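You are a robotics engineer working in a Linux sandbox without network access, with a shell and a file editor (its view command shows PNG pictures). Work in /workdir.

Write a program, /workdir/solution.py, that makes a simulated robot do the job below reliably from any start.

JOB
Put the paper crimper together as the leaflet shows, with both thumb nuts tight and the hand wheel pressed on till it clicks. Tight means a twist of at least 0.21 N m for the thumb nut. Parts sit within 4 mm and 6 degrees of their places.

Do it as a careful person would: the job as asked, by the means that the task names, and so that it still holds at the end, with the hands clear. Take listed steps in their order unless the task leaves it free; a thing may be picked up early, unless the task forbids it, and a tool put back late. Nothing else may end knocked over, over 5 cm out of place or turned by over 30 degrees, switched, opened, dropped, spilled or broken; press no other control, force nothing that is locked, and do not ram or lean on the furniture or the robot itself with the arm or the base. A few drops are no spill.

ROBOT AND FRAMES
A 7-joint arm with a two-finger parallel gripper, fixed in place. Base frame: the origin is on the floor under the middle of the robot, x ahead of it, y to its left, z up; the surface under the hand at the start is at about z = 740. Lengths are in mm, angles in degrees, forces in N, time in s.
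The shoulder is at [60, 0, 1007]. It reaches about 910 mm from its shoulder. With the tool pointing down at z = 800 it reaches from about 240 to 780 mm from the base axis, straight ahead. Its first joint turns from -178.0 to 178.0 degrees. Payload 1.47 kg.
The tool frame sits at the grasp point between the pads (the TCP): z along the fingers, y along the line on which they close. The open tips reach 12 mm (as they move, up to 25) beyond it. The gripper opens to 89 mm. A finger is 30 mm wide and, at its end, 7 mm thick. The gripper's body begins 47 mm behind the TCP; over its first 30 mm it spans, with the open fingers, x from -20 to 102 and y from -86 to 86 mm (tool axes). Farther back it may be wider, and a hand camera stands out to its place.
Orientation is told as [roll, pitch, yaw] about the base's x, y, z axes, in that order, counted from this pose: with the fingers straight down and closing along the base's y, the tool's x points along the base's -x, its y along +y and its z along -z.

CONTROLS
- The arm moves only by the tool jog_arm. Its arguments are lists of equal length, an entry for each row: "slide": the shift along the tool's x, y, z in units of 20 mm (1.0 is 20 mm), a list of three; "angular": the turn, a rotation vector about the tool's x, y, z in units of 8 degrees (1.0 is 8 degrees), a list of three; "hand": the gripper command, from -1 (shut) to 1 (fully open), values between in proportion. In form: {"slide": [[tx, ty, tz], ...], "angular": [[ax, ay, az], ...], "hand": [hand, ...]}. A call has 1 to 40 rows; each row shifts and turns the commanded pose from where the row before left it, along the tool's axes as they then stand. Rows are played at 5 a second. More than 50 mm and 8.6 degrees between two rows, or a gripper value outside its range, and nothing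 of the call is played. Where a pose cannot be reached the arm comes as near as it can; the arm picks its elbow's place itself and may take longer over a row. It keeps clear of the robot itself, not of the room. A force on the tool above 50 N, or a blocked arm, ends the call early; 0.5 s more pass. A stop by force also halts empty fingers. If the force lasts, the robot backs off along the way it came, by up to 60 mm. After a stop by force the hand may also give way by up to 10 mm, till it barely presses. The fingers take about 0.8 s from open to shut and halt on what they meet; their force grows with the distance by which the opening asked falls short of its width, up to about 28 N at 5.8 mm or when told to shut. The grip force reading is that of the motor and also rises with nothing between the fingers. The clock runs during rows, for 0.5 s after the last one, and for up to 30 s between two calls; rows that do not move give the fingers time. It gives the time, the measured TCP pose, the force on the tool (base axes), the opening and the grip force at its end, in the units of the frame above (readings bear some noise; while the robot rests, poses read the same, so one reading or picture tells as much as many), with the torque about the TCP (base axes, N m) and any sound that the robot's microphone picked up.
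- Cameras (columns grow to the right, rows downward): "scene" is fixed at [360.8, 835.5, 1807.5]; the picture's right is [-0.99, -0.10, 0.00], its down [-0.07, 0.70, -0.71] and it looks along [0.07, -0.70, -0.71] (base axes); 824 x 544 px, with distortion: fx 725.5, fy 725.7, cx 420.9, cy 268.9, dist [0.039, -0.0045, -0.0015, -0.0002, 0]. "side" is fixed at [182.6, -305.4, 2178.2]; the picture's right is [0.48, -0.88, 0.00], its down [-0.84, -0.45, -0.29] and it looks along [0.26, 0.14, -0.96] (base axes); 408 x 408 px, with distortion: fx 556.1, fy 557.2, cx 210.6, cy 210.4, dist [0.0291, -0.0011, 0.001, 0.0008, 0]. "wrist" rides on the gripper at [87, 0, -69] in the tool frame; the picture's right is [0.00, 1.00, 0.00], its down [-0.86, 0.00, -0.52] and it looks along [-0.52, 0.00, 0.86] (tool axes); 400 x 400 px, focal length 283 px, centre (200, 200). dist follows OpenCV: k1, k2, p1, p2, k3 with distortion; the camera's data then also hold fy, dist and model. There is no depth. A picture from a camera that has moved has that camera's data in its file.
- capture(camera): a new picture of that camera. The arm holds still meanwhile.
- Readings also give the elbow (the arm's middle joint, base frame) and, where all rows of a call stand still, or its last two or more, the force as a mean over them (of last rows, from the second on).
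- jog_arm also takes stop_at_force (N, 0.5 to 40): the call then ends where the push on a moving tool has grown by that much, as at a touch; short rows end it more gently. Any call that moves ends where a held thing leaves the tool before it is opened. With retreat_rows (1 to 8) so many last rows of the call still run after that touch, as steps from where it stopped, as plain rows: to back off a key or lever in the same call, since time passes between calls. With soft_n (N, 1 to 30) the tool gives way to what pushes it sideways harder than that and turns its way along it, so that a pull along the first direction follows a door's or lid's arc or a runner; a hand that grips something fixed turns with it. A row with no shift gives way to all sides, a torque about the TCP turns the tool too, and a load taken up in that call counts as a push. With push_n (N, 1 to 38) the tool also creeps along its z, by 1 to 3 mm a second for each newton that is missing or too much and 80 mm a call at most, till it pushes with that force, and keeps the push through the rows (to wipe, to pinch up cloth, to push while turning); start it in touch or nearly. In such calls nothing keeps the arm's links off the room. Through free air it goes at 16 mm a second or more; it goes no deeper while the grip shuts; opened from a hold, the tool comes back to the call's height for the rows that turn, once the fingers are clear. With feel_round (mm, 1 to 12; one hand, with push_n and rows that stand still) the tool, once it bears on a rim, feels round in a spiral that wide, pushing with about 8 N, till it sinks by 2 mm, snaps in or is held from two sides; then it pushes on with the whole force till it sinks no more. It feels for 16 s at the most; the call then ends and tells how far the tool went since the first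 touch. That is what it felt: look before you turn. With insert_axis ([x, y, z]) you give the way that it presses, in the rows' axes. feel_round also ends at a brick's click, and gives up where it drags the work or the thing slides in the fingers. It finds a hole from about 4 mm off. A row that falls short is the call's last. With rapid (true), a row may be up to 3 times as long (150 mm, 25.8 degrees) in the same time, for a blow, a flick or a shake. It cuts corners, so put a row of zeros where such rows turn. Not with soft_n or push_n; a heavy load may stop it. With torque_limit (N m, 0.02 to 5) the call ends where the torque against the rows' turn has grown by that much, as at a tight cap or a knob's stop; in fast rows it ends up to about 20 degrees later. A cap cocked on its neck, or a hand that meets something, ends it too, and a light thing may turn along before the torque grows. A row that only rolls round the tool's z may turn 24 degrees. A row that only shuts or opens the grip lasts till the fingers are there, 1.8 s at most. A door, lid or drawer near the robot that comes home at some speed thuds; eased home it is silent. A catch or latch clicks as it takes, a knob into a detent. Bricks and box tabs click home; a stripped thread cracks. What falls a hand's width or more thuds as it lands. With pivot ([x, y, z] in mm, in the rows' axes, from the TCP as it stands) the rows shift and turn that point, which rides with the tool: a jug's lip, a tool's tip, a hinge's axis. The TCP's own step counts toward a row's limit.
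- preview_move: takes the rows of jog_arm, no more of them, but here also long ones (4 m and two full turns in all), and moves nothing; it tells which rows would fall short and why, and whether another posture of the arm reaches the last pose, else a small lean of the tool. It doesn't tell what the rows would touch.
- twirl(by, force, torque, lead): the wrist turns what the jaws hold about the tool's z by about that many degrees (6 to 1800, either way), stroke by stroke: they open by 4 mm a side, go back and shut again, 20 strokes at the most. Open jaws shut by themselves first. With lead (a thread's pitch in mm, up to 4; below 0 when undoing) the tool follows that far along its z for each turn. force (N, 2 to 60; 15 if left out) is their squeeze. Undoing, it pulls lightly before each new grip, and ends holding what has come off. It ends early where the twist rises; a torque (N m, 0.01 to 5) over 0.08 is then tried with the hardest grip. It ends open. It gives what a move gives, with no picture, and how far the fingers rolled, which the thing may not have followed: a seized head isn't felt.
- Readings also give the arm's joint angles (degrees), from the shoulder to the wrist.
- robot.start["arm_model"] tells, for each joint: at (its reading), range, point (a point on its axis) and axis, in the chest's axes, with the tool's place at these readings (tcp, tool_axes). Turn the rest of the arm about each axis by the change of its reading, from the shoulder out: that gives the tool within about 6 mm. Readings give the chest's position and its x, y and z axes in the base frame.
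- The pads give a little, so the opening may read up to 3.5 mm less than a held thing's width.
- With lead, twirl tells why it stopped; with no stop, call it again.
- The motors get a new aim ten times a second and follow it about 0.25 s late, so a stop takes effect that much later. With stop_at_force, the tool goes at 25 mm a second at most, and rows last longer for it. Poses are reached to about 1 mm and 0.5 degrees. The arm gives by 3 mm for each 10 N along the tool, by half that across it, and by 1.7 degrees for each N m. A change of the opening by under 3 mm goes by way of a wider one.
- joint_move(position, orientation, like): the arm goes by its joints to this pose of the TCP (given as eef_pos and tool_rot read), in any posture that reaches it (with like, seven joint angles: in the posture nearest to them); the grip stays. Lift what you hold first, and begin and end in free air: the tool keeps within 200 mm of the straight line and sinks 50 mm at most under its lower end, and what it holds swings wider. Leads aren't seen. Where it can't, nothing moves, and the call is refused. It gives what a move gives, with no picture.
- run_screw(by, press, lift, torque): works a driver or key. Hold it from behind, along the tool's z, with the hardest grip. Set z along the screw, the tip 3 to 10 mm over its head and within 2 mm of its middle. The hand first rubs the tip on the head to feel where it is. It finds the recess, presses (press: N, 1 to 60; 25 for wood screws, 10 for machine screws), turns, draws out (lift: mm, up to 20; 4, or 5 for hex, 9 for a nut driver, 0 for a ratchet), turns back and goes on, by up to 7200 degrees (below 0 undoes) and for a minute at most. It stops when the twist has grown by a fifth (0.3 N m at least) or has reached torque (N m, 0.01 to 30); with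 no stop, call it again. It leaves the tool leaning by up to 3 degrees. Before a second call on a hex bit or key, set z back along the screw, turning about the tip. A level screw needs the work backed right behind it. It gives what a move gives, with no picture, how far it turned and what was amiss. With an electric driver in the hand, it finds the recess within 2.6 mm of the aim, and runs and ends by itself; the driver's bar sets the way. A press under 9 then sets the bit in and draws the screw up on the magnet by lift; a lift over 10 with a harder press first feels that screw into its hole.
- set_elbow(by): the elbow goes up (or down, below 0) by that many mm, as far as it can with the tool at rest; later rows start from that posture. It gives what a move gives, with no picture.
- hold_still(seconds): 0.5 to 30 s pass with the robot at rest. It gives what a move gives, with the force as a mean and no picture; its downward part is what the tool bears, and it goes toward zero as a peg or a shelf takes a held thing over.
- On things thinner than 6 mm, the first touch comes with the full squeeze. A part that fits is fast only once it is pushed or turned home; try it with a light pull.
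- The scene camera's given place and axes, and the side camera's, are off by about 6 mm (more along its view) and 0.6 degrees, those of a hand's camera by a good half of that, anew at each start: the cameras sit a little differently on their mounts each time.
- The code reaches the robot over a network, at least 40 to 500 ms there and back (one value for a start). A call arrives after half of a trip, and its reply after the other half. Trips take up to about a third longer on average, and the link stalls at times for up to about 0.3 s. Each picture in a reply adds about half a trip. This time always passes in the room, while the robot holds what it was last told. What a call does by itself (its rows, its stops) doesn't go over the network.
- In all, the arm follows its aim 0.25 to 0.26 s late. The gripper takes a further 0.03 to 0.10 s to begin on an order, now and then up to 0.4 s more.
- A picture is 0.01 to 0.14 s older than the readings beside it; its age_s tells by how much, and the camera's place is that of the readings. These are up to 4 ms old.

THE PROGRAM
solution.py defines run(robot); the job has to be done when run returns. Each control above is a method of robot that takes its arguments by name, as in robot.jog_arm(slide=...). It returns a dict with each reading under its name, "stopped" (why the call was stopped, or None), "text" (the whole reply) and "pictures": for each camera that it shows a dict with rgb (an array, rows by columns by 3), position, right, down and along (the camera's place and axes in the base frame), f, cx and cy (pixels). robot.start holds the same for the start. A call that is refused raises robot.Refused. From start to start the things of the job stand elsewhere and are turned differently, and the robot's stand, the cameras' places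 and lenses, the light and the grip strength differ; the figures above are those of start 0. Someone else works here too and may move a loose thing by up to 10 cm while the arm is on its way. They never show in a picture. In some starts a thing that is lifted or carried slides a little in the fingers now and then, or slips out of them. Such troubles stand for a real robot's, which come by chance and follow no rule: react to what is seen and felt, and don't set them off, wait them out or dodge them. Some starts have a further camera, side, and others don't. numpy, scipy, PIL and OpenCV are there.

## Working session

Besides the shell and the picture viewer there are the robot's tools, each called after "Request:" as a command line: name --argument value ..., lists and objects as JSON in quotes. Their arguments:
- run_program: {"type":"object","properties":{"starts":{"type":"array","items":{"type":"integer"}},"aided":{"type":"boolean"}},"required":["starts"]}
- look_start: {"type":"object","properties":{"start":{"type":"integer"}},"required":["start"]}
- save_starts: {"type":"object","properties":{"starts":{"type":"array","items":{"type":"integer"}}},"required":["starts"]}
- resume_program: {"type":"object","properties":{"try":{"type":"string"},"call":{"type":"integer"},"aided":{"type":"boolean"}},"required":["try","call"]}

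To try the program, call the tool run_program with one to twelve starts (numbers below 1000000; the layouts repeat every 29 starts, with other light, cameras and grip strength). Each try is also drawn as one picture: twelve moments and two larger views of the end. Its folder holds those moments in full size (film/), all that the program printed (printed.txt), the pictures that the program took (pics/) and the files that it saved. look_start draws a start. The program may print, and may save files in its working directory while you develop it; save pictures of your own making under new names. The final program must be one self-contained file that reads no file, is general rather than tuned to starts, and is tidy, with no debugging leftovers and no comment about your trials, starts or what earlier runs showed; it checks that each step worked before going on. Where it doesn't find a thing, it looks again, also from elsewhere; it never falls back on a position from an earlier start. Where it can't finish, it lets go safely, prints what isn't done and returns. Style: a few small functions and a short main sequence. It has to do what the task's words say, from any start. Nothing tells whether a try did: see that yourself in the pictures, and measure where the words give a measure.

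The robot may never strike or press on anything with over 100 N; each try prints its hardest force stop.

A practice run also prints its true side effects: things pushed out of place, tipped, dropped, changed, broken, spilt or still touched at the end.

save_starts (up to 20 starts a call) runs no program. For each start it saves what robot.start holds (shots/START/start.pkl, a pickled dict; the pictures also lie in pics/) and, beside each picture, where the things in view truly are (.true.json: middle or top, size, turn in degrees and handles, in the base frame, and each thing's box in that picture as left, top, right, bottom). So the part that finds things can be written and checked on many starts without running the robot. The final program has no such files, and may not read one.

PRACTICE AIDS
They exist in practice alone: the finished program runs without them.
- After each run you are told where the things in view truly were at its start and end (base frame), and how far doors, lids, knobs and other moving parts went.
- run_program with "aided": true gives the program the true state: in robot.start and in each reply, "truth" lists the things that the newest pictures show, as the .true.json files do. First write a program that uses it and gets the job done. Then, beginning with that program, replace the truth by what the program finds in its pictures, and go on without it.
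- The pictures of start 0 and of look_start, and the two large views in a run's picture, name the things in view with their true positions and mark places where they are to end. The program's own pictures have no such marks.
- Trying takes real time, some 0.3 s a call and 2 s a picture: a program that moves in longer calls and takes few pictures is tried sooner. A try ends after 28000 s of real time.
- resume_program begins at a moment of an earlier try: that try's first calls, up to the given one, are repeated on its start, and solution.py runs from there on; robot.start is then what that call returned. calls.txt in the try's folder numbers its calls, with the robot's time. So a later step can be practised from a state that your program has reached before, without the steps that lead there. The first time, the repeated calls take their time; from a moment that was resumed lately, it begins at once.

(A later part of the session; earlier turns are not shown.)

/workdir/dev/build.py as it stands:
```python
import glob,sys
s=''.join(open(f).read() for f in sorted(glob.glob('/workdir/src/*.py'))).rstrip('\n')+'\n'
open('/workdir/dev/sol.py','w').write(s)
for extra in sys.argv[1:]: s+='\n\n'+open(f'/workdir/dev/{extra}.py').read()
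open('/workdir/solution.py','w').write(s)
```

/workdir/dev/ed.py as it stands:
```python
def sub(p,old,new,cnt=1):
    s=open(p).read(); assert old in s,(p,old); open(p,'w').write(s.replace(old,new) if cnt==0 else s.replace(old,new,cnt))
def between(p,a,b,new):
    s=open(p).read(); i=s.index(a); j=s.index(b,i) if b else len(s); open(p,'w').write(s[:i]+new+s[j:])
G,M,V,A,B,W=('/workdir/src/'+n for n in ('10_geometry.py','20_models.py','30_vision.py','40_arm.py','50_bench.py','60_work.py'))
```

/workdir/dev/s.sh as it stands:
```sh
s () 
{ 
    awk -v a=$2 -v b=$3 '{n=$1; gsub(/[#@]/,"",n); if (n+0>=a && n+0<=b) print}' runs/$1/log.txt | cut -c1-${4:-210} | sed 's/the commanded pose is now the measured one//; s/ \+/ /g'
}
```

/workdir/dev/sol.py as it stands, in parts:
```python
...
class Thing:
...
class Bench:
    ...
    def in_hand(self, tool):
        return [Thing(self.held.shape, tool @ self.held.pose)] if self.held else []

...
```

```bash
cd /workdir && python - <<'E'
import sys; sys.path.insert(0,'dev')
from ed import *
sub(B,"return [Thing(self.held.shape, tool @ self.held.pose)] if self.held else []","return [Thing(self.held.shape, tool @ self.held.pose, self.held.kind)] if self.held else []")
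E
cat dev/sum.py; python dev/sum.py 019 | cut -c1-220 | awk '!s[$0]++' | head -150
```

```text
"""sum.py RUN: short digest of each try's log"""
import sys,glob,re
for d in sorted(glob.glob(f'/workdir/runs/{sys.argv[1]}_start*'),key=lambda s:int(s.split('start')[-1])):
    n=int(d.split('start')[-1])
    try: L=open(d+'/log.txt').read().split('\n')
    except FileNotFoundError: print(n,'no log'); continue
    t=[l.split()[1] for l in L if l.startswith('#')]
    print(f'{n}(L{n%29}) {t[-1]} fitted {sum("===== True" in l for l in L)} setdowns {sum("SETDOWN" in l for l in L)}',open(d+'/printed.txt').read().strip()[:110])
    for l in L:
        if 'dev drop' in l or 'no clear way' in l and 'SETBACK' in l: pass
        elif 'DROPPED' in l or 'TIPOVER' in l or 'REVIEW' in l and 'REVIEW 9' not in l or 'STRAY' in l or 'recheck' in l and (' up 1' not in l or 'tilt' in l and int(l.split()[-1])>10 and 'wheel' not in l and 'roller' not in l): print('     ',re.sub(r'\[[^]]*\] up','up',l.strip())[:110])
        elif 'SETBACK' in l or 'Error' in l: print('     ',l.strip().replace('!!!!! SETBACK','')[:130])
        elif 'SUNK' in l: print('     ',l.strip()[:100])
        elif 'feel_round' in l: print('     ',l.split()[0],'feel')
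        elif 'heard' in l and 'snap' not in l: print('     ',l.split()[0],l[l.index('heard'):][:60])
224(L21) t418 fitted 9 setdowns 2 ERR AttributeError("'NoneType' object has no attribute 'symmetry'")
      @159  the top roller has slid in the fingers
      AttributeError: 'NoneType' object has no attribute 'symmetry'
225(L22) t592 fitted 9 setdowns 3 ERR AttributeError("'NoneType' object has no attribute 'symmetry'")
      @162  the top roller is not in its place
      @176 find_stray STRAY top roller spot [-0.  1. 70.] -> up 0.98 s0.70 TRUE err [ 0.3 -0.5 -0.4] tilt 90
226(L23) t413 fitted 9 setdowns 1 ERR AttributeError("'NoneType' object has no attribute 'symmetry'")
      @194  the paper guide is no longer there
227(L24) t525 fitted 9 setdowns 4 ERR AttributeError("'NoneType' object has no attribute 'symmetry'")
      @42  the bearing block is no longer there
      @217  the paper guide has slid in the fingers
      @250  the paper guide has slid in the fingers
      @301  the bridge plate has slid in the fingers
228(L25) t486 fitted 9 setdowns 3 ERR AttributeError("'NoneType' object has no attribute 'symmetry'")
      #52 heard: thud stopped: the held thing left the tool 
      @52  the held thing left the tool; the commanded pose is now the measured one
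      @72 recheck True bearing block up -0 TRUE err [ 1.  -0.3  0. ] tilt 90
      @248  the paper guide has slid in the fingers
229(L26) t4063 fitted 9 setdowns 4 ERR AttributeError("'NoneType' object has no attribute 'symmetry'")
      @34  the bearing block has slid in the fingers
      @196  the paper guide has not come up
      @211  the paper guide is no longer there
      @225 find_stray STRAY paper guide spot [-168.  -61.   22.] -> up 1.00 s0.00 TRUE err [ 80.   40.4 -44. ] tilt 
      @259 find_stray STRAY paper guide spot [-28.  48.  94.] -> up -0.93 s0.28 TRUE err [154.   14.7 -86. ] tilt 0
      @270 find_stray STRAY paper guide spot [-171.  -60.   22.] -> up 1.00 s0.00 TRUE err [ 80.   40.4 -44. ] tilt 
      @281 find_stray STRAY paper guide spot [-172.  -61.   22.] -> up 1.00 s0.00 TRUE err [ 80.   40.4 -44. ] tilt 
      @295 find_stray STRAY paper guide spot [-146.   63.   94.] -> up 1.00 s0.00 TRUE err [ 79.4  38.2 -43.6] tilt 
      @329  no paper guide is to be seen
      @343 find_stray STRAY paper guide spot [-28.  44.  94.] -> up -0.49 s0.32 TRUE err [ 56.6 -25.5 -40.4] tilt 0
      @377 find_stray STRAY paper guide spot [-28.  48.  94.] -> up -1.00 s0.28 TRUE err [ 73.2 -25.7 -39. ] tilt 0
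      @391 find_stray STRAY paper guide spot [-17.  57. 114.] -> up 0.03 s0.51 TRUE err [ 49.  -37.6 -60.3] tilt 0
      @403 find_stray STRAY paper guide spot [-38.  65. 118.] -> up 0.77 s0.29 TRUE err [ 47.1 -56.8 -65.5] tilt 0
      @417 find_stray STRAY paper guide spot [-90.  63.  82.] -> up 0.36 s0.38 TRUE err [146.2 -39.3 -24.8] tilt 0
      @417  no paper guide is to be seen
      @430 find_stray STRAY paper guide spot [-74. 112.  90.] -> up 1.00 s0.00 TRUE err [ 89.5  28.8 -24. ] tilt 0
      @453 find_stray STRAY paper guide spot [-28.  48.  94.] -> up 0.98 s0.32 TRUE err [ 66.7  15.9 -20.8] tilt 0
      @462 find_stray STRAY paper guide spot [ -5.  97. 118.] -> up 0.97 s0.29 TRUE err [83.5 17.8  1. ] tilt 0
      @476 find_stray STRAY paper guide spot [45. 85. 42.] -> up 0.01 s0.32 TRUE err [-10.9 -68.4  13.1] tilt 0
      @490 find_stray STRAY paper guide spot [-86.  63.  74.] -> up 0.02 s0.32 TRUE err [136.4 -44.2 -15. ] tilt 0
      @490  no paper guide is to be seen
      @504 find_stray STRAY paper guide spot [-81. 115.  94.] -> up 0.55 s0.31 TRUE err [ 112.6 -111.9  -34.6] tilt 
      @527 find_stray STRAY paper guide spot [-28.  48.  94.] -> up -0.97 s0.30 TRUE err [ 75.1 -26.2 -41.7] tilt 0
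      @537 find_stray STRAY paper guide spot [ -5.  97. 118.] -> up -0.01 s0.41 TRUE err [ 40.7 -70.3 -65.1] tilt 0
      @547 find_stray STRAY paper guide spot [-99. 114. 110.] -> up 1.00 s0.27 TRUE err [ 88.   -7.9 -25.9] tilt 0
      @561 find_stray STRAY paper guide spot [-86.  79.  82.] -> up 0.97 s0.05 TRUE err [54.5  4.6 17. ] tilt 0
      @561  no paper guide is to be seen
      @575 find_stray STRAY paper guide spot [-83. 117.  94.] -> up 0.37 s0.40 TRUE err [ 103.4 -105.7  -26.3] tilt 
      @598 find_stray STRAY paper guide spot [-28.  48.  94.] -> up 0.03 s0.28 TRUE err [ 63.9 -27.2 -40.1] tilt 0
      @610 find_stray STRAY paper guide spot [-17.  57. 102.] -> up 0.04 s0.33 TRUE err [ 54.4 -40.2 -54.4] tilt 0
      @620 find_stray STRAY paper guide spot [-106.  111.  106.] -> up 1.00 s0.24 TRUE err [ 83.1  -9.6 -30. ] tilt 
      @630 find_stray STRAY paper guide spot [-105.  151.  114.] -> up 0.01 s0.21 TRUE err [ 123.6 -116.8  -60.4] ti
      @630  no paper guide is to be seen
      @644 find_stray STRAY paper guide spot [-131.   93.   98.] -> up 0.35 s0.42 TRUE err [153.7 -78.8 -54.1] tilt 
      @679 find_stray STRAY paper guide spot [-28.  48.  94.] -> up -0.78 s0.26 TRUE err [ 79.4 -31.3 -40.1] tilt 0
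      @691 find_stray STRAY paper guide spot [-17.  57. 106.] -> up -0.01 s0.43 TRUE err [ 57.3 -40.6 -54.2] tilt 0
      @703 find_stray STRAY paper guide spot [18. 79. 50.] -> up -0.40 s0.42 TRUE err [ -1.8 -54.6   9.3] tilt 0
      @713 find_stray STRAY paper guide spot [-85. 107. 118.] -> up -0.00 s0.26 TRUE err [ 117.2 -109.   -62.9] tilt
      @713  no paper guide is to be seen
      @723 find_stray STRAY paper guide spot [-135.  152.  110.] -> up -0.09 s0.18 TRUE err [ 178.  -153.8  -64. ] t
      @759 find_stray STRAY paper guide spot [-28.  48.  94.] -> up 0.07 s0.26 TRUE err [ 59.8 -19.8 -40.6] tilt 0
      @771 find_stray STRAY paper guide spot [-33.  61.  74.] -> up 1.00 s0.62 TRUE err [ 97.   -9.8 -20.8] tilt 0
      @774  the paper guide is no longer there
      @787 find_stray STRAY paper guide spot [-153.  -55.   26.] -> up 0.99 s0.27 TRUE err [ 85.9  12.1 -26.4] tilt 
      @820 find_stray STRAY paper guide spot [-28.  48.  94.] -> up -0.63 s0.27 TRUE err [ 77.2 -28.3 -39.8] tilt 0
      @832 find_stray STRAY paper guide spot [-25.  57.  94.] -> up 0.99 s0.59 TRUE err [ 82.1   0.6 -20.4] tilt 0
      @844 find_stray STRAY paper guide spot [-25.  43.  98.] -> up -0.01 s0.34 TRUE err [ 65.6 -25.1 -43. ] tilt 0
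      @856 find_stray STRAY paper guide spot [-86.  63.  22.] -> up 0.14 s0.26 TRUE err [115.5 -52.7  26.3] tilt 0
      @856  no paper guide is to be seen
      @867 find_stray STRAY paper guide spot [-102.  196.  118.] -> up 0.96 s0.30 TRUE err [111.1  -5.3 -24.3] tilt 
      @891 find_stray STRAY paper guide spot [52. 64. 18.] -> up -0.92 s0.47 TRUE err [ -2.2 -47.6  46.9] tilt 0
      @903 find_stray STRAY paper guide spot [-17.  57. 106.] -> up -0.16 s0.41 TRUE err [ 81.1 -46.7 -52.3] tilt 0
      @915 find_stray STRAY paper guide spot [-55.  86.  22.] -> up 0.59 s0.24 TRUE err [ 73.4 -79.9  35.4] tilt 0
      @926 find_stray STRAY paper guide spot [-86.  63.  26.] -> up 0.59 s0.29 TRUE err [122.6 -51.8  24.3] tilt 0
      @926  no paper guide is to be seen
      @937 find_stray STRAY paper guide spot [-204.  114.  110.] -> up 0.96 s0.32 TRUE err [108.4   5.7 -12.3] tilt 
      @973 find_stray STRAY paper guide spot [52. 64. 18.] -> up -1.00 s0.68 TRUE err [  2.7 -53.3  48.4] tilt 0
      @973 tip_over TIPOVER paper guide False
      @973  the paper guide could not be gripped
      @985 find_stray STRAY paper guide spot [-29.  51.  94.] -> up -0.91 s0.27 TRUE err [ 80.3 -39.3 -39.6] tilt 0
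      @1008 find_stray STRAY paper guide spot [-16.  44.  94.] -> up 0.99 s0.28 TRUE err [ 72.  -32.5 -38.6] tilt 0
      @1019 find_stray STRAY paper guide spot [-17.  57. 106.] -> up -0.01 s0.34 TRUE err [ 76.2 -43.4 -55. ] tilt 0
      @1030 find_stray STRAY paper guide spot [-37.  14. 102.] -> up 0.99 s0.29 TRUE err [ 80.9   6.5 -20. ] tilt 0
      @1041 find_stray STRAY paper guide spot [-86.  63.  30.] -> up 0.62 s0.26 TRUE err [119.3 -49.4  31.6] tilt 0
      @1041  no paper guide is to be seen
      @1052 find_stray STRAY paper guide spot [-244.  115.   14.] -> up 0.99 s0.00 TRUE err [64.9 18.3  0.9] tilt 0
      @1075 find_stray STRAY paper guide spot [-28.  48.  94.] -> up -0.98 s0.28 TRUE err [ 72.9 -26.  -42.1] tilt 0
      @1087 find_stray STRAY paper guide spot [-13.  57. 102.] -> up -0.02 s0.31 TRUE err [ 51.2 -52.5 -52.4] tilt 0
      @1097 find_stray STRAY paper guide spot [-60.  82.  14.] -> up 0.97 s0.22 TRUE err [85.1 33.9 -5.4] tilt 0
      @1108 find_stray STRAY paper guide spot [-86.  63.  30.] -> up -0.55 s0.28 TRUE err [132.  -50.7  22.8] tilt 0
      @1108  no paper guide is to be seen
      @1119 find_stray STRAY paper guide spot [-180.  162.   98.] -> up -0.54 s0.24 TRUE err [ 222.5 -184.   -48.6] 
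      @1174  the bridge plate has slid in the fingers
230(L27) t385 fitted 9 setdowns 2 ERR AttributeError("'NoneType' object has no attribute 'symmetry'")
231(L28) t849 fitted 9 setdowns 6 ERR AttributeError("'NoneType' object has no attribute 'symmetry'")
      @29  the bearing block has slid in the fingers
      @57  the held thing left the tool; the commanded pose is now the measured one
      @141 recheck True bearing block up 0 TRUE err [ 0.3  0.6 -0.1] tilt 90
      @157 recheck True bearing block up -0 TRUE err [ 0.1 -0.5 -0.1] tilt 90
      @216  the bearing block has slid in the fingers
      @290  the paper guide has not come up
      @302 find_stray STRAY paper guide spot [-74. 130. 110.] -> up 0.96 s0.43 TRUE err [-177.8  103.3  -69.3] tilt 
```

```bash
cd /workdir && . dev/s.sh; s 019_start229 183 228 230; echo; s 019_start229 1119 1150 250
```

```text
#183 t289 jog_a 1x[0. 0. 0.] w36 -> [617.8, 40.1, 824.1] [0.0, 0.1, 90.3] F[-0.8, 0.1, -1.1] w36.1 
#184 t292 jog_a 8x[ 0.5 0.1 -71.3] w36 {'stop_at_force': 15} -> [618.3, 41.3, 894.9] [0.0, 0.1, 90.3] F[-0.1, -0.5, -0.2] w36.1 
#185 t295 joint err [-0.2 0.3 -0.4] -> [617.8, 51.8, 891.9] [0.1, 0.0, -179.9] F[0.1, 0.0, -0.4] w36.1 
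#186 t298 joint err [-0.2 0.2 -0.3] -> [617.8, 60.8, 889.7] [0.1, 0.0, -89.8] F[0.6, 0.3, -0.9] w36.1 
 @187 sits_in True top roller [ 2.71 0.35 2.19 0.23 -0.95 0.11] s0.68
 @187 carry_out ===== True top roller
 @187 choose_grip paper guide [ 355.2 -102.6 740. -0. 0. 52.9] of 4 -> (array([ 358.2, -98.6, 764.1, 0. , -0. , -127.1]), 56, 14)
#188 t299 jog_a 1x[0. 0. 0.] w70 -> [617.8, 60.9, 889.8] [0.1, 0.0, -89.9] F[0.3, -0.2, -0.3] w69.9 
#189 t301 joint err [ 0. -0.5 -0.3] -> [358.2, -99.1, 818.8] [0.0, 0.0, -127.2] F[0.3, 0.4, -0.6] w69.9 
 @190 recheck True paper guide [ 352. -100. 740. -0. 0. 53.] up 1 TRUE err [ 0. -0. -0.] tilt 0
#191 t304 joint err [ 0.3 0.6 -0.2] -> [355.3, -95.4, 803.9] [-0.1, -0.1, -127.1] F[0.0, 0.3, 0.3] w69.9 
#192 t307 jog_a 10x[ 0. -0. 38.5] w70 {'stop_at_force': 5} -> [355.0, -96.0, 764.8] [-0.1, -0.1, -127.1] F[-0.2, 0.4, 0.0] w69.9 
#193 t308 joint err [ 0.2 0.2 -0.1] -> [355.2, -95.8, 764.0] [-0.1, -0.1, -127.1] F[-0.7, 0.8, -0.4] w69.9 
#194 t310 jog_a 1x[0. 0. 0.] w0 -> [355.2, -95.8, 764.1] [-0.1, -0.1, -127.1] F[-1.0, -0.3, -0.2] w55.9 
 @195 note_hold True paper guide [-5.77 -0.1 16.1 ] s0.73 TRUE [-5.4 0.4 15.8] tilt 0
 @195 fetch ----- holds paper guide
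#196 t312 jog_a 6x[ 0.3 0.1 -55. ] w0 {'stop_at_force': 15} -> [355.1, -97.0, 794.7] [0.1, 0.0, -127.2] F[0.0, 1.0, 0.0] w0.1 stopped in row 4: the held thing left the tool 
 @196 !!!!! SETBACK the paper guide has not come up
#197 t313 jog_a 1x[0. 0. 0.] w9 -> [355.0, -96.9, 794.8] [0.1, 0.0, -127.1] F[0.0, 0.2, 0.1] w9.9 
#198 t318 jog_a 11x[ 0. 0. -100.3] w9 {'stop_at_force': 15} -> [355.4, -96.5, 895.0] [0.1, 0.0, -127.1] F[-0.4, -0.3, -0.6] w9.9 
#199 t319 jog_a 1x[0. 0. 0.] w89 -> [355.5, -96.6, 895.2] [0.1, 0.0, -127.2] F[-0.4, 0.3, 0.1] w88.8 
#200 t321 joint err [-0.1 -0.1 -0. ] -> [381.3, -97.1, 996.0] [0.1, 31.3, 179.9] F[0.7, -0.6, -0.3] w88.8 
 @201 !!!!! SETBACK the arm has no clear way
#202 t324 joint err [ 0.2 0.3 -0.7] -> [368.6, -150.1, 909.3] [-0.2, -0.2, 103.9] F[-0.6, 0.5, -0.8] w88.8 
#204 t326 joint err [-0.4 -0.2 0.3] -> [384.4, -105.3, 909.9] [0.1, -0.1, 164.0] F[0.4, 0.2, -0.6] w88.8 
#205 t328 joint err [ 0.2 0.4 -0.2] -> [394.9, -58.4, 909.8] [-0.2, -0.1, -135.6] F[0.3, 0.2, -0.3] w88.8 
#207 t330 joint err [0. 0.1 0.2] -> [341.8, -43.5, 910.2] [0.1, 0.0, -75.9] F[0.3, -0.4, 0.1] w88.8 
 @208 note_parts plate[ 671 -120]0.89 nut[450 -17]0.86 guide[740 81]0.78 nut[ 866 -224]0.84 wheel[ 618 -251]0.64 guide[ 351 -100]0.76 MISSING []
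 @208 sits_in False paper guide [ 79.25 40.65 -44. -0. 0. -2.29] s0.78
 @208 sits_in False paper guide [-310.04 -140.42 -44. -0. 0. 53.21] s0.76
 @208 choose_grip paper guide [ 351.3 -100.4 740. 0. 0. 53.3] of 4 -> (array([ 354.3, -96.4, 764.1, -0. , -0. , -126.7]), 56, 14)
#209 t349 jog_a 1x[0. 0. 0.] w70 -> [341.9, -43.6, 910.2] [0.1, 0.0, -76.0] F[0.0, 0.8, -0.1] w70.0 
#210 t350 joint err [-0.4 -0.5 -1.1] -> [353.9, -96.9, 818.0] [-0.3, 0.0, -127.0] F[0.2, 0.0, -1.0] w70.0 
 @211 recheck False paper guide [ 351.3 -100.4 740. 0. 0. 53.3] up 1 TRUE err [-61.3 29.4 0. ] tilt 0
 @211 !!!!! SETBACK the paper guide is no longer there
#212 t356 jog_a 8x[ -0.6 0. -75.9] w70 {'stop_at_force': 15} -> [354.0, -96.7, 895.6] [-0.1, 0.0, -126.9] F[-1.0, -0.1, -0.1] w70.0 
#213 t357 jog_a 1x[0. 0. 0.] w89 -> [354.0, -96.6, 895.5] [-0.2, 0.0, -126.9] F[0.3, 0.1, 0.1] w88.9 
#214 t359 joint err [-0.7 0.3 -0.1] -> [380.7, -96.6, 995.9] [-0.1, 31.0, 180.0] F[-0.4, 0.2, -0.9] w88.9 
#216 t361 joint err [ 0.1 -0.1 0.3] -> [359.5, -89.7, 962.3] [-19.3, 8.5, 115.7] F[0.0, -0.5, -0.4] w88.9 
#217 t364 joint err [ 0.3 -0.3 -0.3] -> [332.0, -87.2, 932.5] [-7.8, -7.0, 54.7] F[0.7, 0.4, -0.3] w88.9 
#218 t366 joint err [ 0. -0. -0.6] -> [299.6, -88.3, 909.4] [0.0, 0.0, -8.9] F[-0.4, -0.5, 0.7] w88.9 
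#220 t368 joint err [-0.2 -0.3 0.2] -> [336.3, -116.4, 914.9] [0.1, 0.1, 51.2] F[-0.4, -0.7, 0.1] w88.9 
#221 t370 joint err [ 0.1 -0.1 0.4] -> [373.7, -148.3, 910.4] [0.1, 0.2, 111.2] F[0.2, 0.1, -0.8] w88.9 
#223 t372 joint err [0.3 0.5 0.3] -> [384.9, -100.4, 910.4] [0.0, -0.2, 171.2] F[0.1, -0.7, 0.7] w88.9 
#224 t374 joint err [ 0.5 -0.1 0.1] -> [389.0, -54.3, 910.1] [-0.3, -0.1, -128.7] F[0.4, -0.4, 0.6] w88.9 
 @225 note_parts plate[ 671 -120]0.89 nut[450 -17]0.86 guide[740 81]0.78 nut[ 866 -224]0.84 wheel[ 618 -251]0.64 MISSING ['paper guide']
 @225 find_stray STRAY paper guide spot [-168. -61. 22.] -> [43. 0. 52.] up 1.00 s0.00 TRUE err [ 80. 40.4 -44. ] tilt 0
#226 t406 joint err [-0.4 -0.2 0.4] -> [442.6, -39.5, 996.4] [0.1, 31.1, 179.8] F[0.9, -0.4, -0.2] w88.9 
 @227 note_parts plate[ 671 -120]0.89 nut[450 -17]0.86 guide[740 81]0.78 nut[ 866 -224]0.84 wheel[ 618 -251]0.64 MISSING ['paper guide']
#228 t414 joint err [-0.2 -0.4 -0.1] -> [442.8, -258.8, 995.9] [0.0, 31.3, -179.9] F[-1.1, -0.1, -0.5] w88.9 

 @1119 note_parts plate[ 671 -120]0.89 nut[450 -17]0.86 nut[ 866 -224]0.84 wheel[ 618 -251]0.64 MISSING ['paper guide']
 @1119 find_stray STRAY paper guide spot [-180. 162. 98.] -> [-178. 184. 101.] up -0.54 s0.24 TRUE err [ 222.5 -184. -48.6] tilt 0
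#1120 t3881 joint err [-0.1 -0.2 -0.5] -> [397.9, 228.3, 952.3] [15.1, 5.9, -112.1] F[0.2, -0.6, -0.1] w88.8 
#1121 t3883 joint err [ 0.2 -0.3 -0.1] -> [422.0, 184.3, 995.9] [0.1, 31.3, -179.9] F[1.2, 1.1, 0.3] w88.8 
 @1122 note_parts plate[ 671 -120]0.89 nut[450 -17]0.86 nut[ 866 -224]0.84 wheel[ 618 -251]0.64 MISSING ['paper guide']
#1123 t3891 joint err [-0.2 0.2 -0. ] -> [421.6, -35.2, 996.0] [-0.2, 30.9, -180.0] F[0.0, -0.1, 0.1] w88.8 
 @1124 note_parts plate[ 671 -120]0.89 nut[450 -17]0.86 nut[ 866 -224]0.84 wheel[ 618 -251]0.64 guide[264 -60]0.65 MISSING []
 @1124 sits_in False paper guide [-311.5 -99.5 -44. -0. 0. 49.84] s0.65
 @1124 choose_grip paper guide [263.7 -59.6 740. 0. 0. 50. ] of 4 -> None
 @1124 choose_grip paper guide [263.7 -59.6 740. 0. 0. 50. ] of 1868 -> (array([261.7, -62.1, 765.2, 0. , 10. , 50. ]), 56, 14)
#1125 t3898 jog_a 1x[0. 0. 0.] w70 -> [421.5, -35.4, 995.8] [-0.1, 30.9, -180.0] F[0.0, 0.1, -0.6] w69.7 
#1126 t3901 joint err [-0.8 -0.1 0. ] -> [352.1, -47.6, 893.8] [-9.7, 8.5, 114.2] F[0.0, 0.6, 0.6] w69.7 
#1127 t3903 joint err [-0.6 0.5 -0.4] -> [261.1, -61.6, 819.8] [0.1, 10.1, 50.0] F[1.2, -0.5, -0.1] w69.7 
 @1128 recheck True paper guide [261.7 -56.9 740. 0. -0. 50.3] up 1 TRUE err [-0.7 -1.1 0. ] tilt 0
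#1129 t3906 joint err [-0.3 0. -0.2] -> [259.4, -59.3, 805.0] [0.0, 10.1, 50.1] F[-0.4, 0.6, 0.9] w69.7 
#1130 t3908 jog_a 10x[-6.7 -0. 37.9] w70 {'stop_at_force': 5} -> [259.4, -58.4, 766.3] [0.1, 10.1, 50.1] F[0.1, -0.2, 0.0] w69.7 
#1131 t3909 joint err [0.4 0. 0.6] -> [260.1, -59.3, 765.8] [0.0, 10.1, 50.0] F[-0.4, 0.3, 0.2] w69.7 
#1132 t3911 jog_a 1x[0. 0. 0.] w0 -> [260.1, -59.3, 765.8] [0.0, 10.0, 50.5] F[-0.1, -0.5, 0.0] w56.1 
#1133 t3914 jog_a 6x[ 9.4 -0.3 -54.8] w0 {'stop_at_force': 15} -> [258.9, -59.2, 820.5] [0.0, 10.0, 50.5] F[0.5, -0.4, -0.7] w56.1 
#1134 t3915 joint err [ 0.2 -0.9 -0.4] -> [379.7, -132.2, 821.0] [0.0, 9.9, 80.1] F[-0.8, -0.1, -0.8] w56.1 
#1135 t3918 jog_a 10x[-6.9 0. 39.4] w0 {'stop_at_force': 4} -> [379.5, -131.4, 782.5] [0.0, 9.9, 80.0] F[-0.5, -0.7, -0.8] w56.1 
#1136 t3920 jog_a 8x[-2.7 0. 15.3] w0 {'stop_at_force': 3} -> [378.8, -131.9, 766.7] [0.0, 9.9, 80.0] F[0.5, -0.4, 0.3] w56.1 
#1137 t3921 jog_a 1x[0. 0. 0.] w70 -> [378.8, -131.9, 766.8] [0.0, 9.9, 80.0] F[0.3, -0.2, -0.9] w70.6 
#1138 t3924 jog_a 6x[ 10.3 0.6 -54.5] w70 {'stop_at_force': 15} -> [378.3, -131.3, 820.4] [0.0, 9.9, 80.0] F[0.0, 0.3, -0.1] w70.6 
 @1138 set_down ----- SETDOWN paper guide [ 380. -128.4 740. 0. 0. 80. ]
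 @1138 choose_grip paper guide [ 380. -128.4 740. 0. 0. 80. ] of 4 -> (array([ 379.1, -133.4, 764.1, 0. , -0. , -100. ]), 56, 14)
#1139 t3925 jog_a 1x[0. 0. 0.] w70 -> [378.4, -131.5, 820.4] [0.0, 9.9, 80.0] F[-0.2, -0.2, -0.5] w70.6 
#1140 t3928 joint err [-0.2 0.1 0.1] -> [377.5, -132.2, 819.3] [4.9, -0.4, 170.1] F[0.4, -0.4, -0.1] w70.6 
#1141 t3931 joint err [-0.6 0.5 -0.2] -> [378.5, -132.9, 818.9] [0.0, 0.0, -99.9] F[0.3, -0.7, 0.5] w70.6 
 @1142 recheck True paper guide [ 379.1 -129.4 740. 0. 0. 80.2] up 1 TRUE err [-0.1 -0.6 0. ] tilt 0
#1143 t3934 joint err [-0.5 -0.2 -0.2] -> [377.8, -134.6, 803.9] [0.0, 0.0, -100.1] F[-0.5, 0.1, -0.4] w70.6 
#1144 t3936 jog_a 10x[ 0. 0. 38.5] w70 {'stop_at_force': 5} -> [378.8, -135.0, 766.0] [0.1, 0.0, -100.1] F[0.1, 0.8, 0.2] w70.6 
#1145 t3937 joint err [-0.1 0.3 0.4] -> [378.2, -134.1, 764.5] [0.1, 0.0, -100.1] F[-0.3, 0.0, -0.1] w70.6 
#1146 t3939 jog_a 1x[0. 0. 0.] w0 -> [378.2, -133.9, 763.7] [0.1, 0.0, -100.0] F[-0.4, -0.4, -1.9] w56.0 
 @1147 note_hold True paper guide [ 4.03 -0.16 15.7 ] s0.72 TRUE [ 3.7 0.1 15.4] tilt 0
 @1147 fetch ----- holds paper guide
#1148 t3942 jog_a 6x[ 0.4 -0.2 -54.6] w0 {'stop_at_force': 15} -> [378.0, -133.9, 818.9] [0.1, -0.1, -100.0] F[0.4, 0.8, -0.8] w56.0 
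#1149 t3944 joint err [0.4 0.2 0.2] -> [488.4, -71.2, 857.7] [0.5, -0.5, -140.0] F[-1.0, 0.4, -0.4] w56.0 
#1150 t3946 joint err [-0.3 0.1 -0.2] -> [570.7, 40.4, 891.5] [0.1, 0.0, -179.5] F[0.1, 0.6, -0.7] w56.0 
```

```bash
cd /workdir && . dev/s.sh; s 019_start225 155 178 200; echo;  s 019_start231 280 330 200 | grep -v note_parts; cat dev/rv.py dev/st.py
```

```text
 @155 check_hold [ 0.03 -0.16 17.12] TRUE [ 0.6 -0.3 17.4] tilt 90
#156 t260 joint err [-0.6 0. 1.1] -> [667.4, -109.8, 842.8] [0.0, -0.2, 90.2] F[0.0, 0.0, -0.2] w27.0 
#157 t262 jog_a 5x[ 0. 0. 17.5] w0 {'stop_at_force': 6} -> [668.0, -109.8, 825.1] [0.0, -0.1, 90.2] F[-0.1, -0.3, -0.5] w27.0 
#158 t263 jog_a 1x[0. 0. 0.] w36 -> [668.0, -109.7, 824.2] [0.0, -0.1, 90.2] F[-1.0, -0.2, 0.0] w36.1 
#159 t266 jog_a 8x[ -0.1 -0. -70.8] w36 {'stop_at_force': 15} -> [667.3, -109.4, 895.7] [0.0, -0.1, 90.2] F[0.1, 0.6, 0.5] w36.1 
#160 t269 joint err [-0.2 0. -0. ] -> [667.6, -99.6, 893.0] [0.0, -0.1, -179.9] F[-0.2, -0.9, -0.3] w36.1 
#161 t272 joint err [-0. 0.6 0.5] -> [668.1, -89.2, 890.5] [0.0, 0.0, -90.0] F[0.6, -0.4, 0.5] w36.1 
 @162 sits_in False top roller [ 2.99 0.38 2.42 0.11 -1.16 0.01] s0.77
 @162 !!!!! SETBACK the top roller is not in its place
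#163 t273 jog_a 1x[ 0.6 -0. -5. ] w36 {'stop_at_force': 15} -> [668.1, -89.4, 895.8] [0.1, 0.0, -90.1] F[0.3, 0.7, -0.4] w36.1 
#164 t275 jog_a 1x[0. 0. 0.] w89 -> [668.0, -89.4, 895.5] [0.0, 0.0, -90.1] F[0.4, 1.0, -0.3] w89.0 
#165 t277 joint err [-0.8 0.2 0.5] -> [628.7, -89.0, 996.5] [-0.2, 31.3, 179.6] F[0.0, 0.2, -0.4] w89.0 
#167 t280 joint err [-0.1 0.4 0.6] -> [630.9, -71.4, 950.3] [15.2, 4.5, -100.1] F[-0.3, 0.2, -0.1] w89.0 
#168 t282 joint err [-0.2 0. -0.5] -> [617.3, -67.7, 909.5] [-0.2, -0.1, -22.9] F[-0.2, -1.1, -0.3] w89.0 
#170 t285 joint err [0.1 0.2 0.1] -> [639.4, -91.8, 911.2] [-0.1, 0.1, -102.9] F[-1.1, 0.6, -1.0] w89.0 
#171 t288 joint err [-0.2 0.2 -0.3] -> [658.3, -117.4, 910.9] [-0.1, -0.1, 176.8] F[-1.0, -0.2, 0.6] w89.0 
#172 t290 joint err [-0.1 -0.1 0.4] -> [674.7, -143.9, 910.4] [-0.1, -0.2, 96.9] F[0.4, 0.4, 0.0] w89.0 
#174 t292 joint err [ 0.2 -0.7 0. ] -> [695.6, -101.9, 910.8] [0.0, -0.3, 157.2] F[0.3, 0.4, 0.3] w89.0 
#175 t294 joint err [-0. 0.4 0.2] -> [712.0, -55.7, 910.2] [0.0, -0.1, -142.8] F[0.0, 0.0, 0.0] w89.0 
 @176 note_parts nut[ 680 -268]0.95 guide[ 605 -327]0.85 plate[ 653 -428]0.98 nut[ 498 -239]0.91 guide[ 772 -476]0.78 wheel[ 885 -292]0.81 MISSING ['top roller']
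 @176 find_stray STRAY top roller spot [-0. 1. 70.] -> [-0. 0. 68.] up 0.98 s0.70 TRUE err [ 0.3 -0.5 -0.4] tilt 90
 @176 sits_in False top roller [ 0.47 -2.33 0.09 -11.64 -0.42 0.06] s0.70
 @176 choose_grip top roller [ 670.5 -109.4 794.7 -11.6 -0.4 90.1] of 0 -> None
 @176 choose_grip top roller [ 670.5 -109.4 794.7 -11.6 -0.4 90.1] of 1590 -> (array([ 663. , -109.5, 830.8, -11.6, -0. , 90. ]), 28, 12.4)
#177 t326 jog_a 1x[0. 0. 0.] w42 -> [712.0, -55.9, 910.3] [0.0, -0.1, -142.9] F[-0.5, 0.7, -0.6] w42.1 
#178 t328 joint err [-0.6 0.2 -0.4] -> [694.1, -82.3, 897.7] [-3.0, 4.9, 153.9] F[-0.6, 0.1, -0.6] w42.1 

 @280 sits_in True top roller [ 1.14 0.46 0.74 0.13 -0.58 0.1 ] s0.66
 @280 carry_out ===== True top roller
 @280 choose_grip paper guide [461.2 -12.5 740. 0. -0. 67.1] of 4 -> (array([ 463.1, -7.9, 764.1, -0. , 0. , -112.9]), 56, 14.0)
#281 t547 jog_a 1x[0. 0. 0.] w70 -> [618.0, -89.9, 889.6] [0.0, 0.0, -89.9] F[0.5, -0.4, 0.2] w70.3 
#282 t549 joint err [-0.4 0.2 -0.1] -> [462.7, -7.7, 889.5] [0.1, -0.1, -113.1] F[-0.6, -0.4, -1.0] w70.3 
#283 t550 joint err [-0.4 0. -0.9] -> [462.7, -7.9, 818.2] [-0.1, -0.1, -113.0] F[-0.5, -1.0, -0.1] w70.3 
 @284 recheck True paper guide [460.9 -12.8 740. -0. -0. 67. ] up 1 TRUE err [ 0.1 -0.2 0. ] tilt 0
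#285 t553 joint err [-0.2 -0.1 -0. ] -> [462.7, -8.3, 804.1] [0.0, -0.1, -113.1] F[0.2, 0.7, 0.2] w70.3 
#286 t556 jog_a 10x[-0. -0. 38.5] w70 {'stop_at_force': 5} -> [462.7, -8.0, 764.4] [-0.1, -0.1, -113.0] F[-0.5, -0.5, 0.8] w70.3 
#287 t558 joint err [-0.3 0.2 -0.6] -> [462.6, -8.0, 763.5] [0.0, -0.1, -113.0] F[-0.7, -0.3, 0.6] w70.3 
#288 t560 jog_a 1x[0. 0. 0.] w0 -> [462.5, -7.9, 763.7] [-0.1, -0.1, -113.0] F[-0.1, 0.3, -0.4] w55.6 
 @289 note_hold True paper guide [-5.23 0.02 15.7 ] s0.84 TRUE [-5.2 0.6 16. ] tilt 0
 @289 fetch ----- holds paper guide
#290 t563 jog_a 6x[ 0.2 -0.5 -54.6] w0 {'stop_at_force': 15} -> [463.6, -7.4, 809.1] [0.2, 0.0, -113.1] F[0.5, -0.1, 0.7] w0.0 stopped in row 6: the held thing left the tool 
 @290 !!!!! SETBACK the paper guide has not come up
#291 t564 jog_a 1x[0. 0. 0.] w9 -> [463.6, -7.8, 808.3] [0.1, 0.0, -113.1] F[-0.3, 0.2, 0.0] w8.0 
#292 t569 jog_a 9x[ -0.4 0.5 -85.9] w9 {'stop_at_force': 15} -> [463.4, -8.5, 893.8] [0.1, 0.0, -113.1] F[-0.3, -0.3, -0.2] w8.0 
#293 t570 jog_a 1x[0. 0. 0.] w89 -> [463.4, -8.5, 893.8] [0.1, 0.0, -113.1] F[1.1, 0.0, 0.3] w88.4 
#294 t573 joint err [-0.1 0.2 -0.6] -> [424.9, -7.2, 995.4] [-0.2, 31.0, 179.9] F[0.0, 0.3, -0.6] w88.4 
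 @295 !!!!! SETBACK the arm has no clear way
#296 t576 joint err [ 0.1 -0.5 -0.2] -> [489.5, -56.5, 909.8] [0.2, -0.2, 118.1] F[-0.6, 0.2, -0.5] w88.4 
#298 t579 joint err [ 0.1 0.8 -0.1] -> [494.0, -7.8, 909.7] [-0.2, 0.0, 178.1] F[-0.3, 0.3, -0.6] w88.4 
#299 t581 joint err [-0.3 -0.1 -0.1] -> [492.4, 39.1, 909.9] [-0.2, -0.1, -122.0] F[-0.5, 0.1, 0.1] w88.4 
#301 t584 joint err [ 0.1 0.1 -0.2] -> [437.9, 41.3, 909.8] [-0.1, 0.2, -61.8] F[-1.1, -0.4, 0.0] w88.4 
 @302 find_stray STRAY paper guide spot [-74. 130. 110.] -> [23. -4. 77.] up 0.96 s0.43 TRUE err [-177.8 103.3 -69.3] tilt 0
#303 t617 joint err [-0.2 -0.2 -1. ] -> [465.6, 55.2, 946.9] [14.3, 6.1, -120.8] F[0.2, 0.2, 0.3] w88.4 
#304 t619 joint err [-0.1 -0.3 -0.1] -> [481.0, 83.5, 995.9] [-0.1, 31.2, 179.9] F[-0.4, 0.7, 1.3] w88.4 
#306 t628 joint err [ 0.1 0.6 -0.7] -> [484.5, 236.0, 995.3] [-0.1, 30.9, 179.8] F[0.0, -0.1, -0.6] w88.4 
#308 t631 joint err [-0.1 -0. -0. ] -> [485.8, 229.9, 965.5] [19.1, 9.0, -120.1] F[0.0, 0.5, 0.6] w88.4 
#309 t633 joint err [0.3 0.4 0.1] -> [480.0, 230.2, 936.3] [8.2, -6.7, -62.7] F[-0.2, -0.5, 0.0] w88.4 
#310 t635 joint err [-0.3 0.8 -0.1] -> [467.7, 238.1, 909.9] [-0.1, -0.2, -1.9] F[-0.4, 0.3, 0.8] w88.4 
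#312 t639 joint err [ 0.5 -0.1 -0.5] -> [496.2, 223.5, 910.3] [0.1, -0.1, -81.9] F[-1.0, -0.6, -0.1] w88.4 
#313 t641 joint err [ 0.4 0.3 -0.8] -> [523.1, 206.7, 910.0] [0.1, -0.2, -161.9] F[-0.6, -0.2, -0.9] w88.4 
#314 t644 joint err [-0.4 0.2 0.1] -> [548.4, 187.1, 910.1] [0.1, -0.1, 118.0] F[-0.2, -0.6, 0.1] w88.4 
#316 t647 joint err [ 0.3 -0. -0.4] -> [553.3, 234.3, 910.4] [0.3, -0.1, 178.0] F[-0.3, 0.5, -0.1] w88.4 
#317 t649 joint err [-0.1 0. -0.5] -> [552.0, 282.1, 909.5] [0.2, -0.2, -122.0] F[0.9, -0.1, 0.0] w88.4 
#319 t670 joint err [1. 0.6 0.7] -> [482.1, -135.6, 996.7] [0.2, 31.2, -179.9] F[0.2, -0.1, 0.2] w88.4 
 @320 sits_in False paper guide [-255.88 -182.75 -44. 0. 0. 160.59] s0.95
 @320 sits_in False paper guide [-198.25 99.43 -44. -0. 0. 68.57] s0.69
 @320 choose_grip paper guide [462.6 -10.5 740. 0. -0. 68.6] of 4 -> (array([ 464.5, -5.8, 764.1, -0. , 0. , -111.4]), 56, 14.0)
#321 t678 jog_a 1x[0. 0. 0.] w70 -> [480.8, -136.3, 996.5] [0.2, 31.2, -179.9] F[0.4, 0.1, -0.2] w69.4 
#322 t680 joint err [ 0.3 -0.3 -0.1] -> [464.8, -6.1, 819.0] [-0.3, 0.0, -111.1] F[-0.7, 0.7, -0.3] w69.4 
 @323 recheck True paper guide [462.7 -11.4 740. -0. -0. 69.2] up 1 TRUE err [0.3 0.4 0. ] tilt 0
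#324 t683 joint err [-0.4 -0.2 -0.1] -> [464.0, -6.9, 804.0] [-0.2, 0.1, -110.9] F[-0.1, 0.1, 0.0] w69.4 
#325 t686 jog_a 10x[-0. -0. 38.5] w70 {'stop_at_force': 5} -> [464.4, -6.6, 765.4] [-0.2, 0.1, -110.9] F[0.3, 0.4, 0.2] w69.4 
#326 t687 joint err [-0.2 0. 0.1] -> [464.2, -6.7, 764.2] [-0.2, 0.2, -110.9] F[-0.5, 0.3, -1.0] w69.4 
#327 t689 jog_a 1x[0. 0. 0.] w0 -> [464.3, -6.6, 764.3] [-0.2, 0.2, -110.9] F[0.0, -1.1, -0.2] w56.1 
 @328 note_hold True paper guide [-4.49 0.07 16.3 ] s0.84 TRUE [-4.5 0.4 16.5] tilt 0
 @328 fetch ----- holds paper guide
#329 t693 jog_a 6x[ 0.1 -0.2 -55.2] w0 {'stop_at_force': 15} -> [464.4, -6.8, 819.4] [-0.1, 0.2, -110.9] F[0.3, 0.4, -0.2] w56.1 
#330 t695 joint err [-0.1 -0.2 0.8] -> [464.3, -7.0, 893.1] [-0.2, 0.2, -110.9] F[-0.4, -1.0, -0.5] w56.1 
import pickle,glob,sys
from sol import *
import cam
np.set_printoptions(suppress=True,precision=2,linewidth=200,legacy='1.25')
K={k.name:k for k in KINDS}
@cache
def load(run):
    """views of a harness run, by call number"""
    d=glob.glob(f'/workdir/runs/{run}')[0]; V=pickle.load(open(d+'/views.pkl','rb'))
    f=sorted(glob.glob(d+'/pics/*_wrist.png'),key=lambda s:int(s.split('/')[-1].split('_')[0]))[-len(V):]; out={}
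    for o,p in zip(V,f):
        c=cam.load(p); v=View(c,o['tool'],o['mount'],o['opening']); v.o=o; out[o['n']]=v; v.fixed=[Thing(globals()[n],P) for n,P in o.get('fixed',[])]+[Thing(K[n].shape,P,K[n]) for n,P in o['fitted']]
    return out
def things(v):
    o=v.o; T=[Thing(K[n].shape,P,K[n]) for n,P in o['fitted']+o['loose'] if n]
    if o['held']: T.append(Thing(K[o['held'][0]].shape,v.tool@o['held'][1],K[o['held'][0]]))
    return T
def draw(v,T=(),scale=2,crop=None):
    im=cv2.resize(v.rgb,None,fx=scale,fy=scale,interpolation=cv2.INTER_CUBIC)
    for t in T:
        try: _,uv,_,_=v.edges(t.shape,t.pose)
        except ValueError: continue
        for p in uv: cv2.circle(im,tuple(np.round(((p+.5)*scale-.5)).astype(int)),0 if scale<3 else 1,(255,0,255),-1)
    if crop: im=im[int(crop[1]*scale):int(crop[3]*scale),int(crop[0]*scale):int(crop[2]*scale)]
    return im
if __name__=='__main__':
    V=load(sys.argv[1]); ns=[int(a) for a in sys.argv[2].split(',')]; scale=float(sys.argv[3]) if len(sys.argv)>3 else 1
    crop=[int(a) for a in sys.argv[4].split(',')] if len(sys.argv)>4 and sys.argv[4]!='-' else None
    ims=[]
    for n in ns:
        n=min(V,key=lambda k:abs(k-n))
        im=draw(V[n],things(V[n]) if len(sys.argv)>5 else (),scale,crop).copy(); cv2.putText(im,str(n),(3,14),0,.5,(255,0,255),1); ims.append(im)
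    cam.sheet(ims,'/workdir/v/a.png',max(1,min(len(ims),1700//ims[0].shape[1])),1,False)
from rv import *
class R: pass
def bench_at(run,n):
    S,model,chest=pickle.load(open(f'/workdir/runs/{run}/states.pkl','rb')); s=S[min(S,key=lambda k:abs(k-n))]
    r=R(); r.start=pickle.load(open('/workdir/shots/0/start.pkl','rb')); r.start['arm_model']=model; r.start['chest position']=chest; b=Bench(r); A=np.array
    mk=lambda n,T: Thing(K[n].shape,A(T),K[n]) if n in K else Thing(globals()[n],A(T))
    b.arm.mount,b.frame,b.wall,b.arm.hand,b.arm.aim=A(s['mount']),A(s['frame']),s['wall'],s['hand'],A(s['aim']); b.held=s['held'] and mk(*s['held']); b.surveys=1
    for k in ('fixed','rest','loose','fitted'): setattr(b,k,[mk(*t) for t in s[k]])
    b.fitted=dict(zip(STEPS,b.fitted))
    return b
def why(b,p,grips):
    for g in grips:
        T=p.pose@g.pose; m=b.movers(T,g.opening)[0]; worst=min((t for t in b.things if t is not p),key=lambda t:gap(m,t))
        print('  ',round(heading(T)),round(b.room(T,g.opening,p),1),worst.kind.name if worst.kind else b.things.index(worst),round(gap(m,worst),1),b.arm.posture(T) is not None)
```

```bash
cd /workdir && python dev/build.py harness && cd dev && python rv.py 019_start229 211,215,219,222,225,227,229,1124 1 && cp ../v/a.png ../v/b.png && python rv.py 019_start231 295,297,300,302,305,307,311,320 1
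```

```text
(no output)
```

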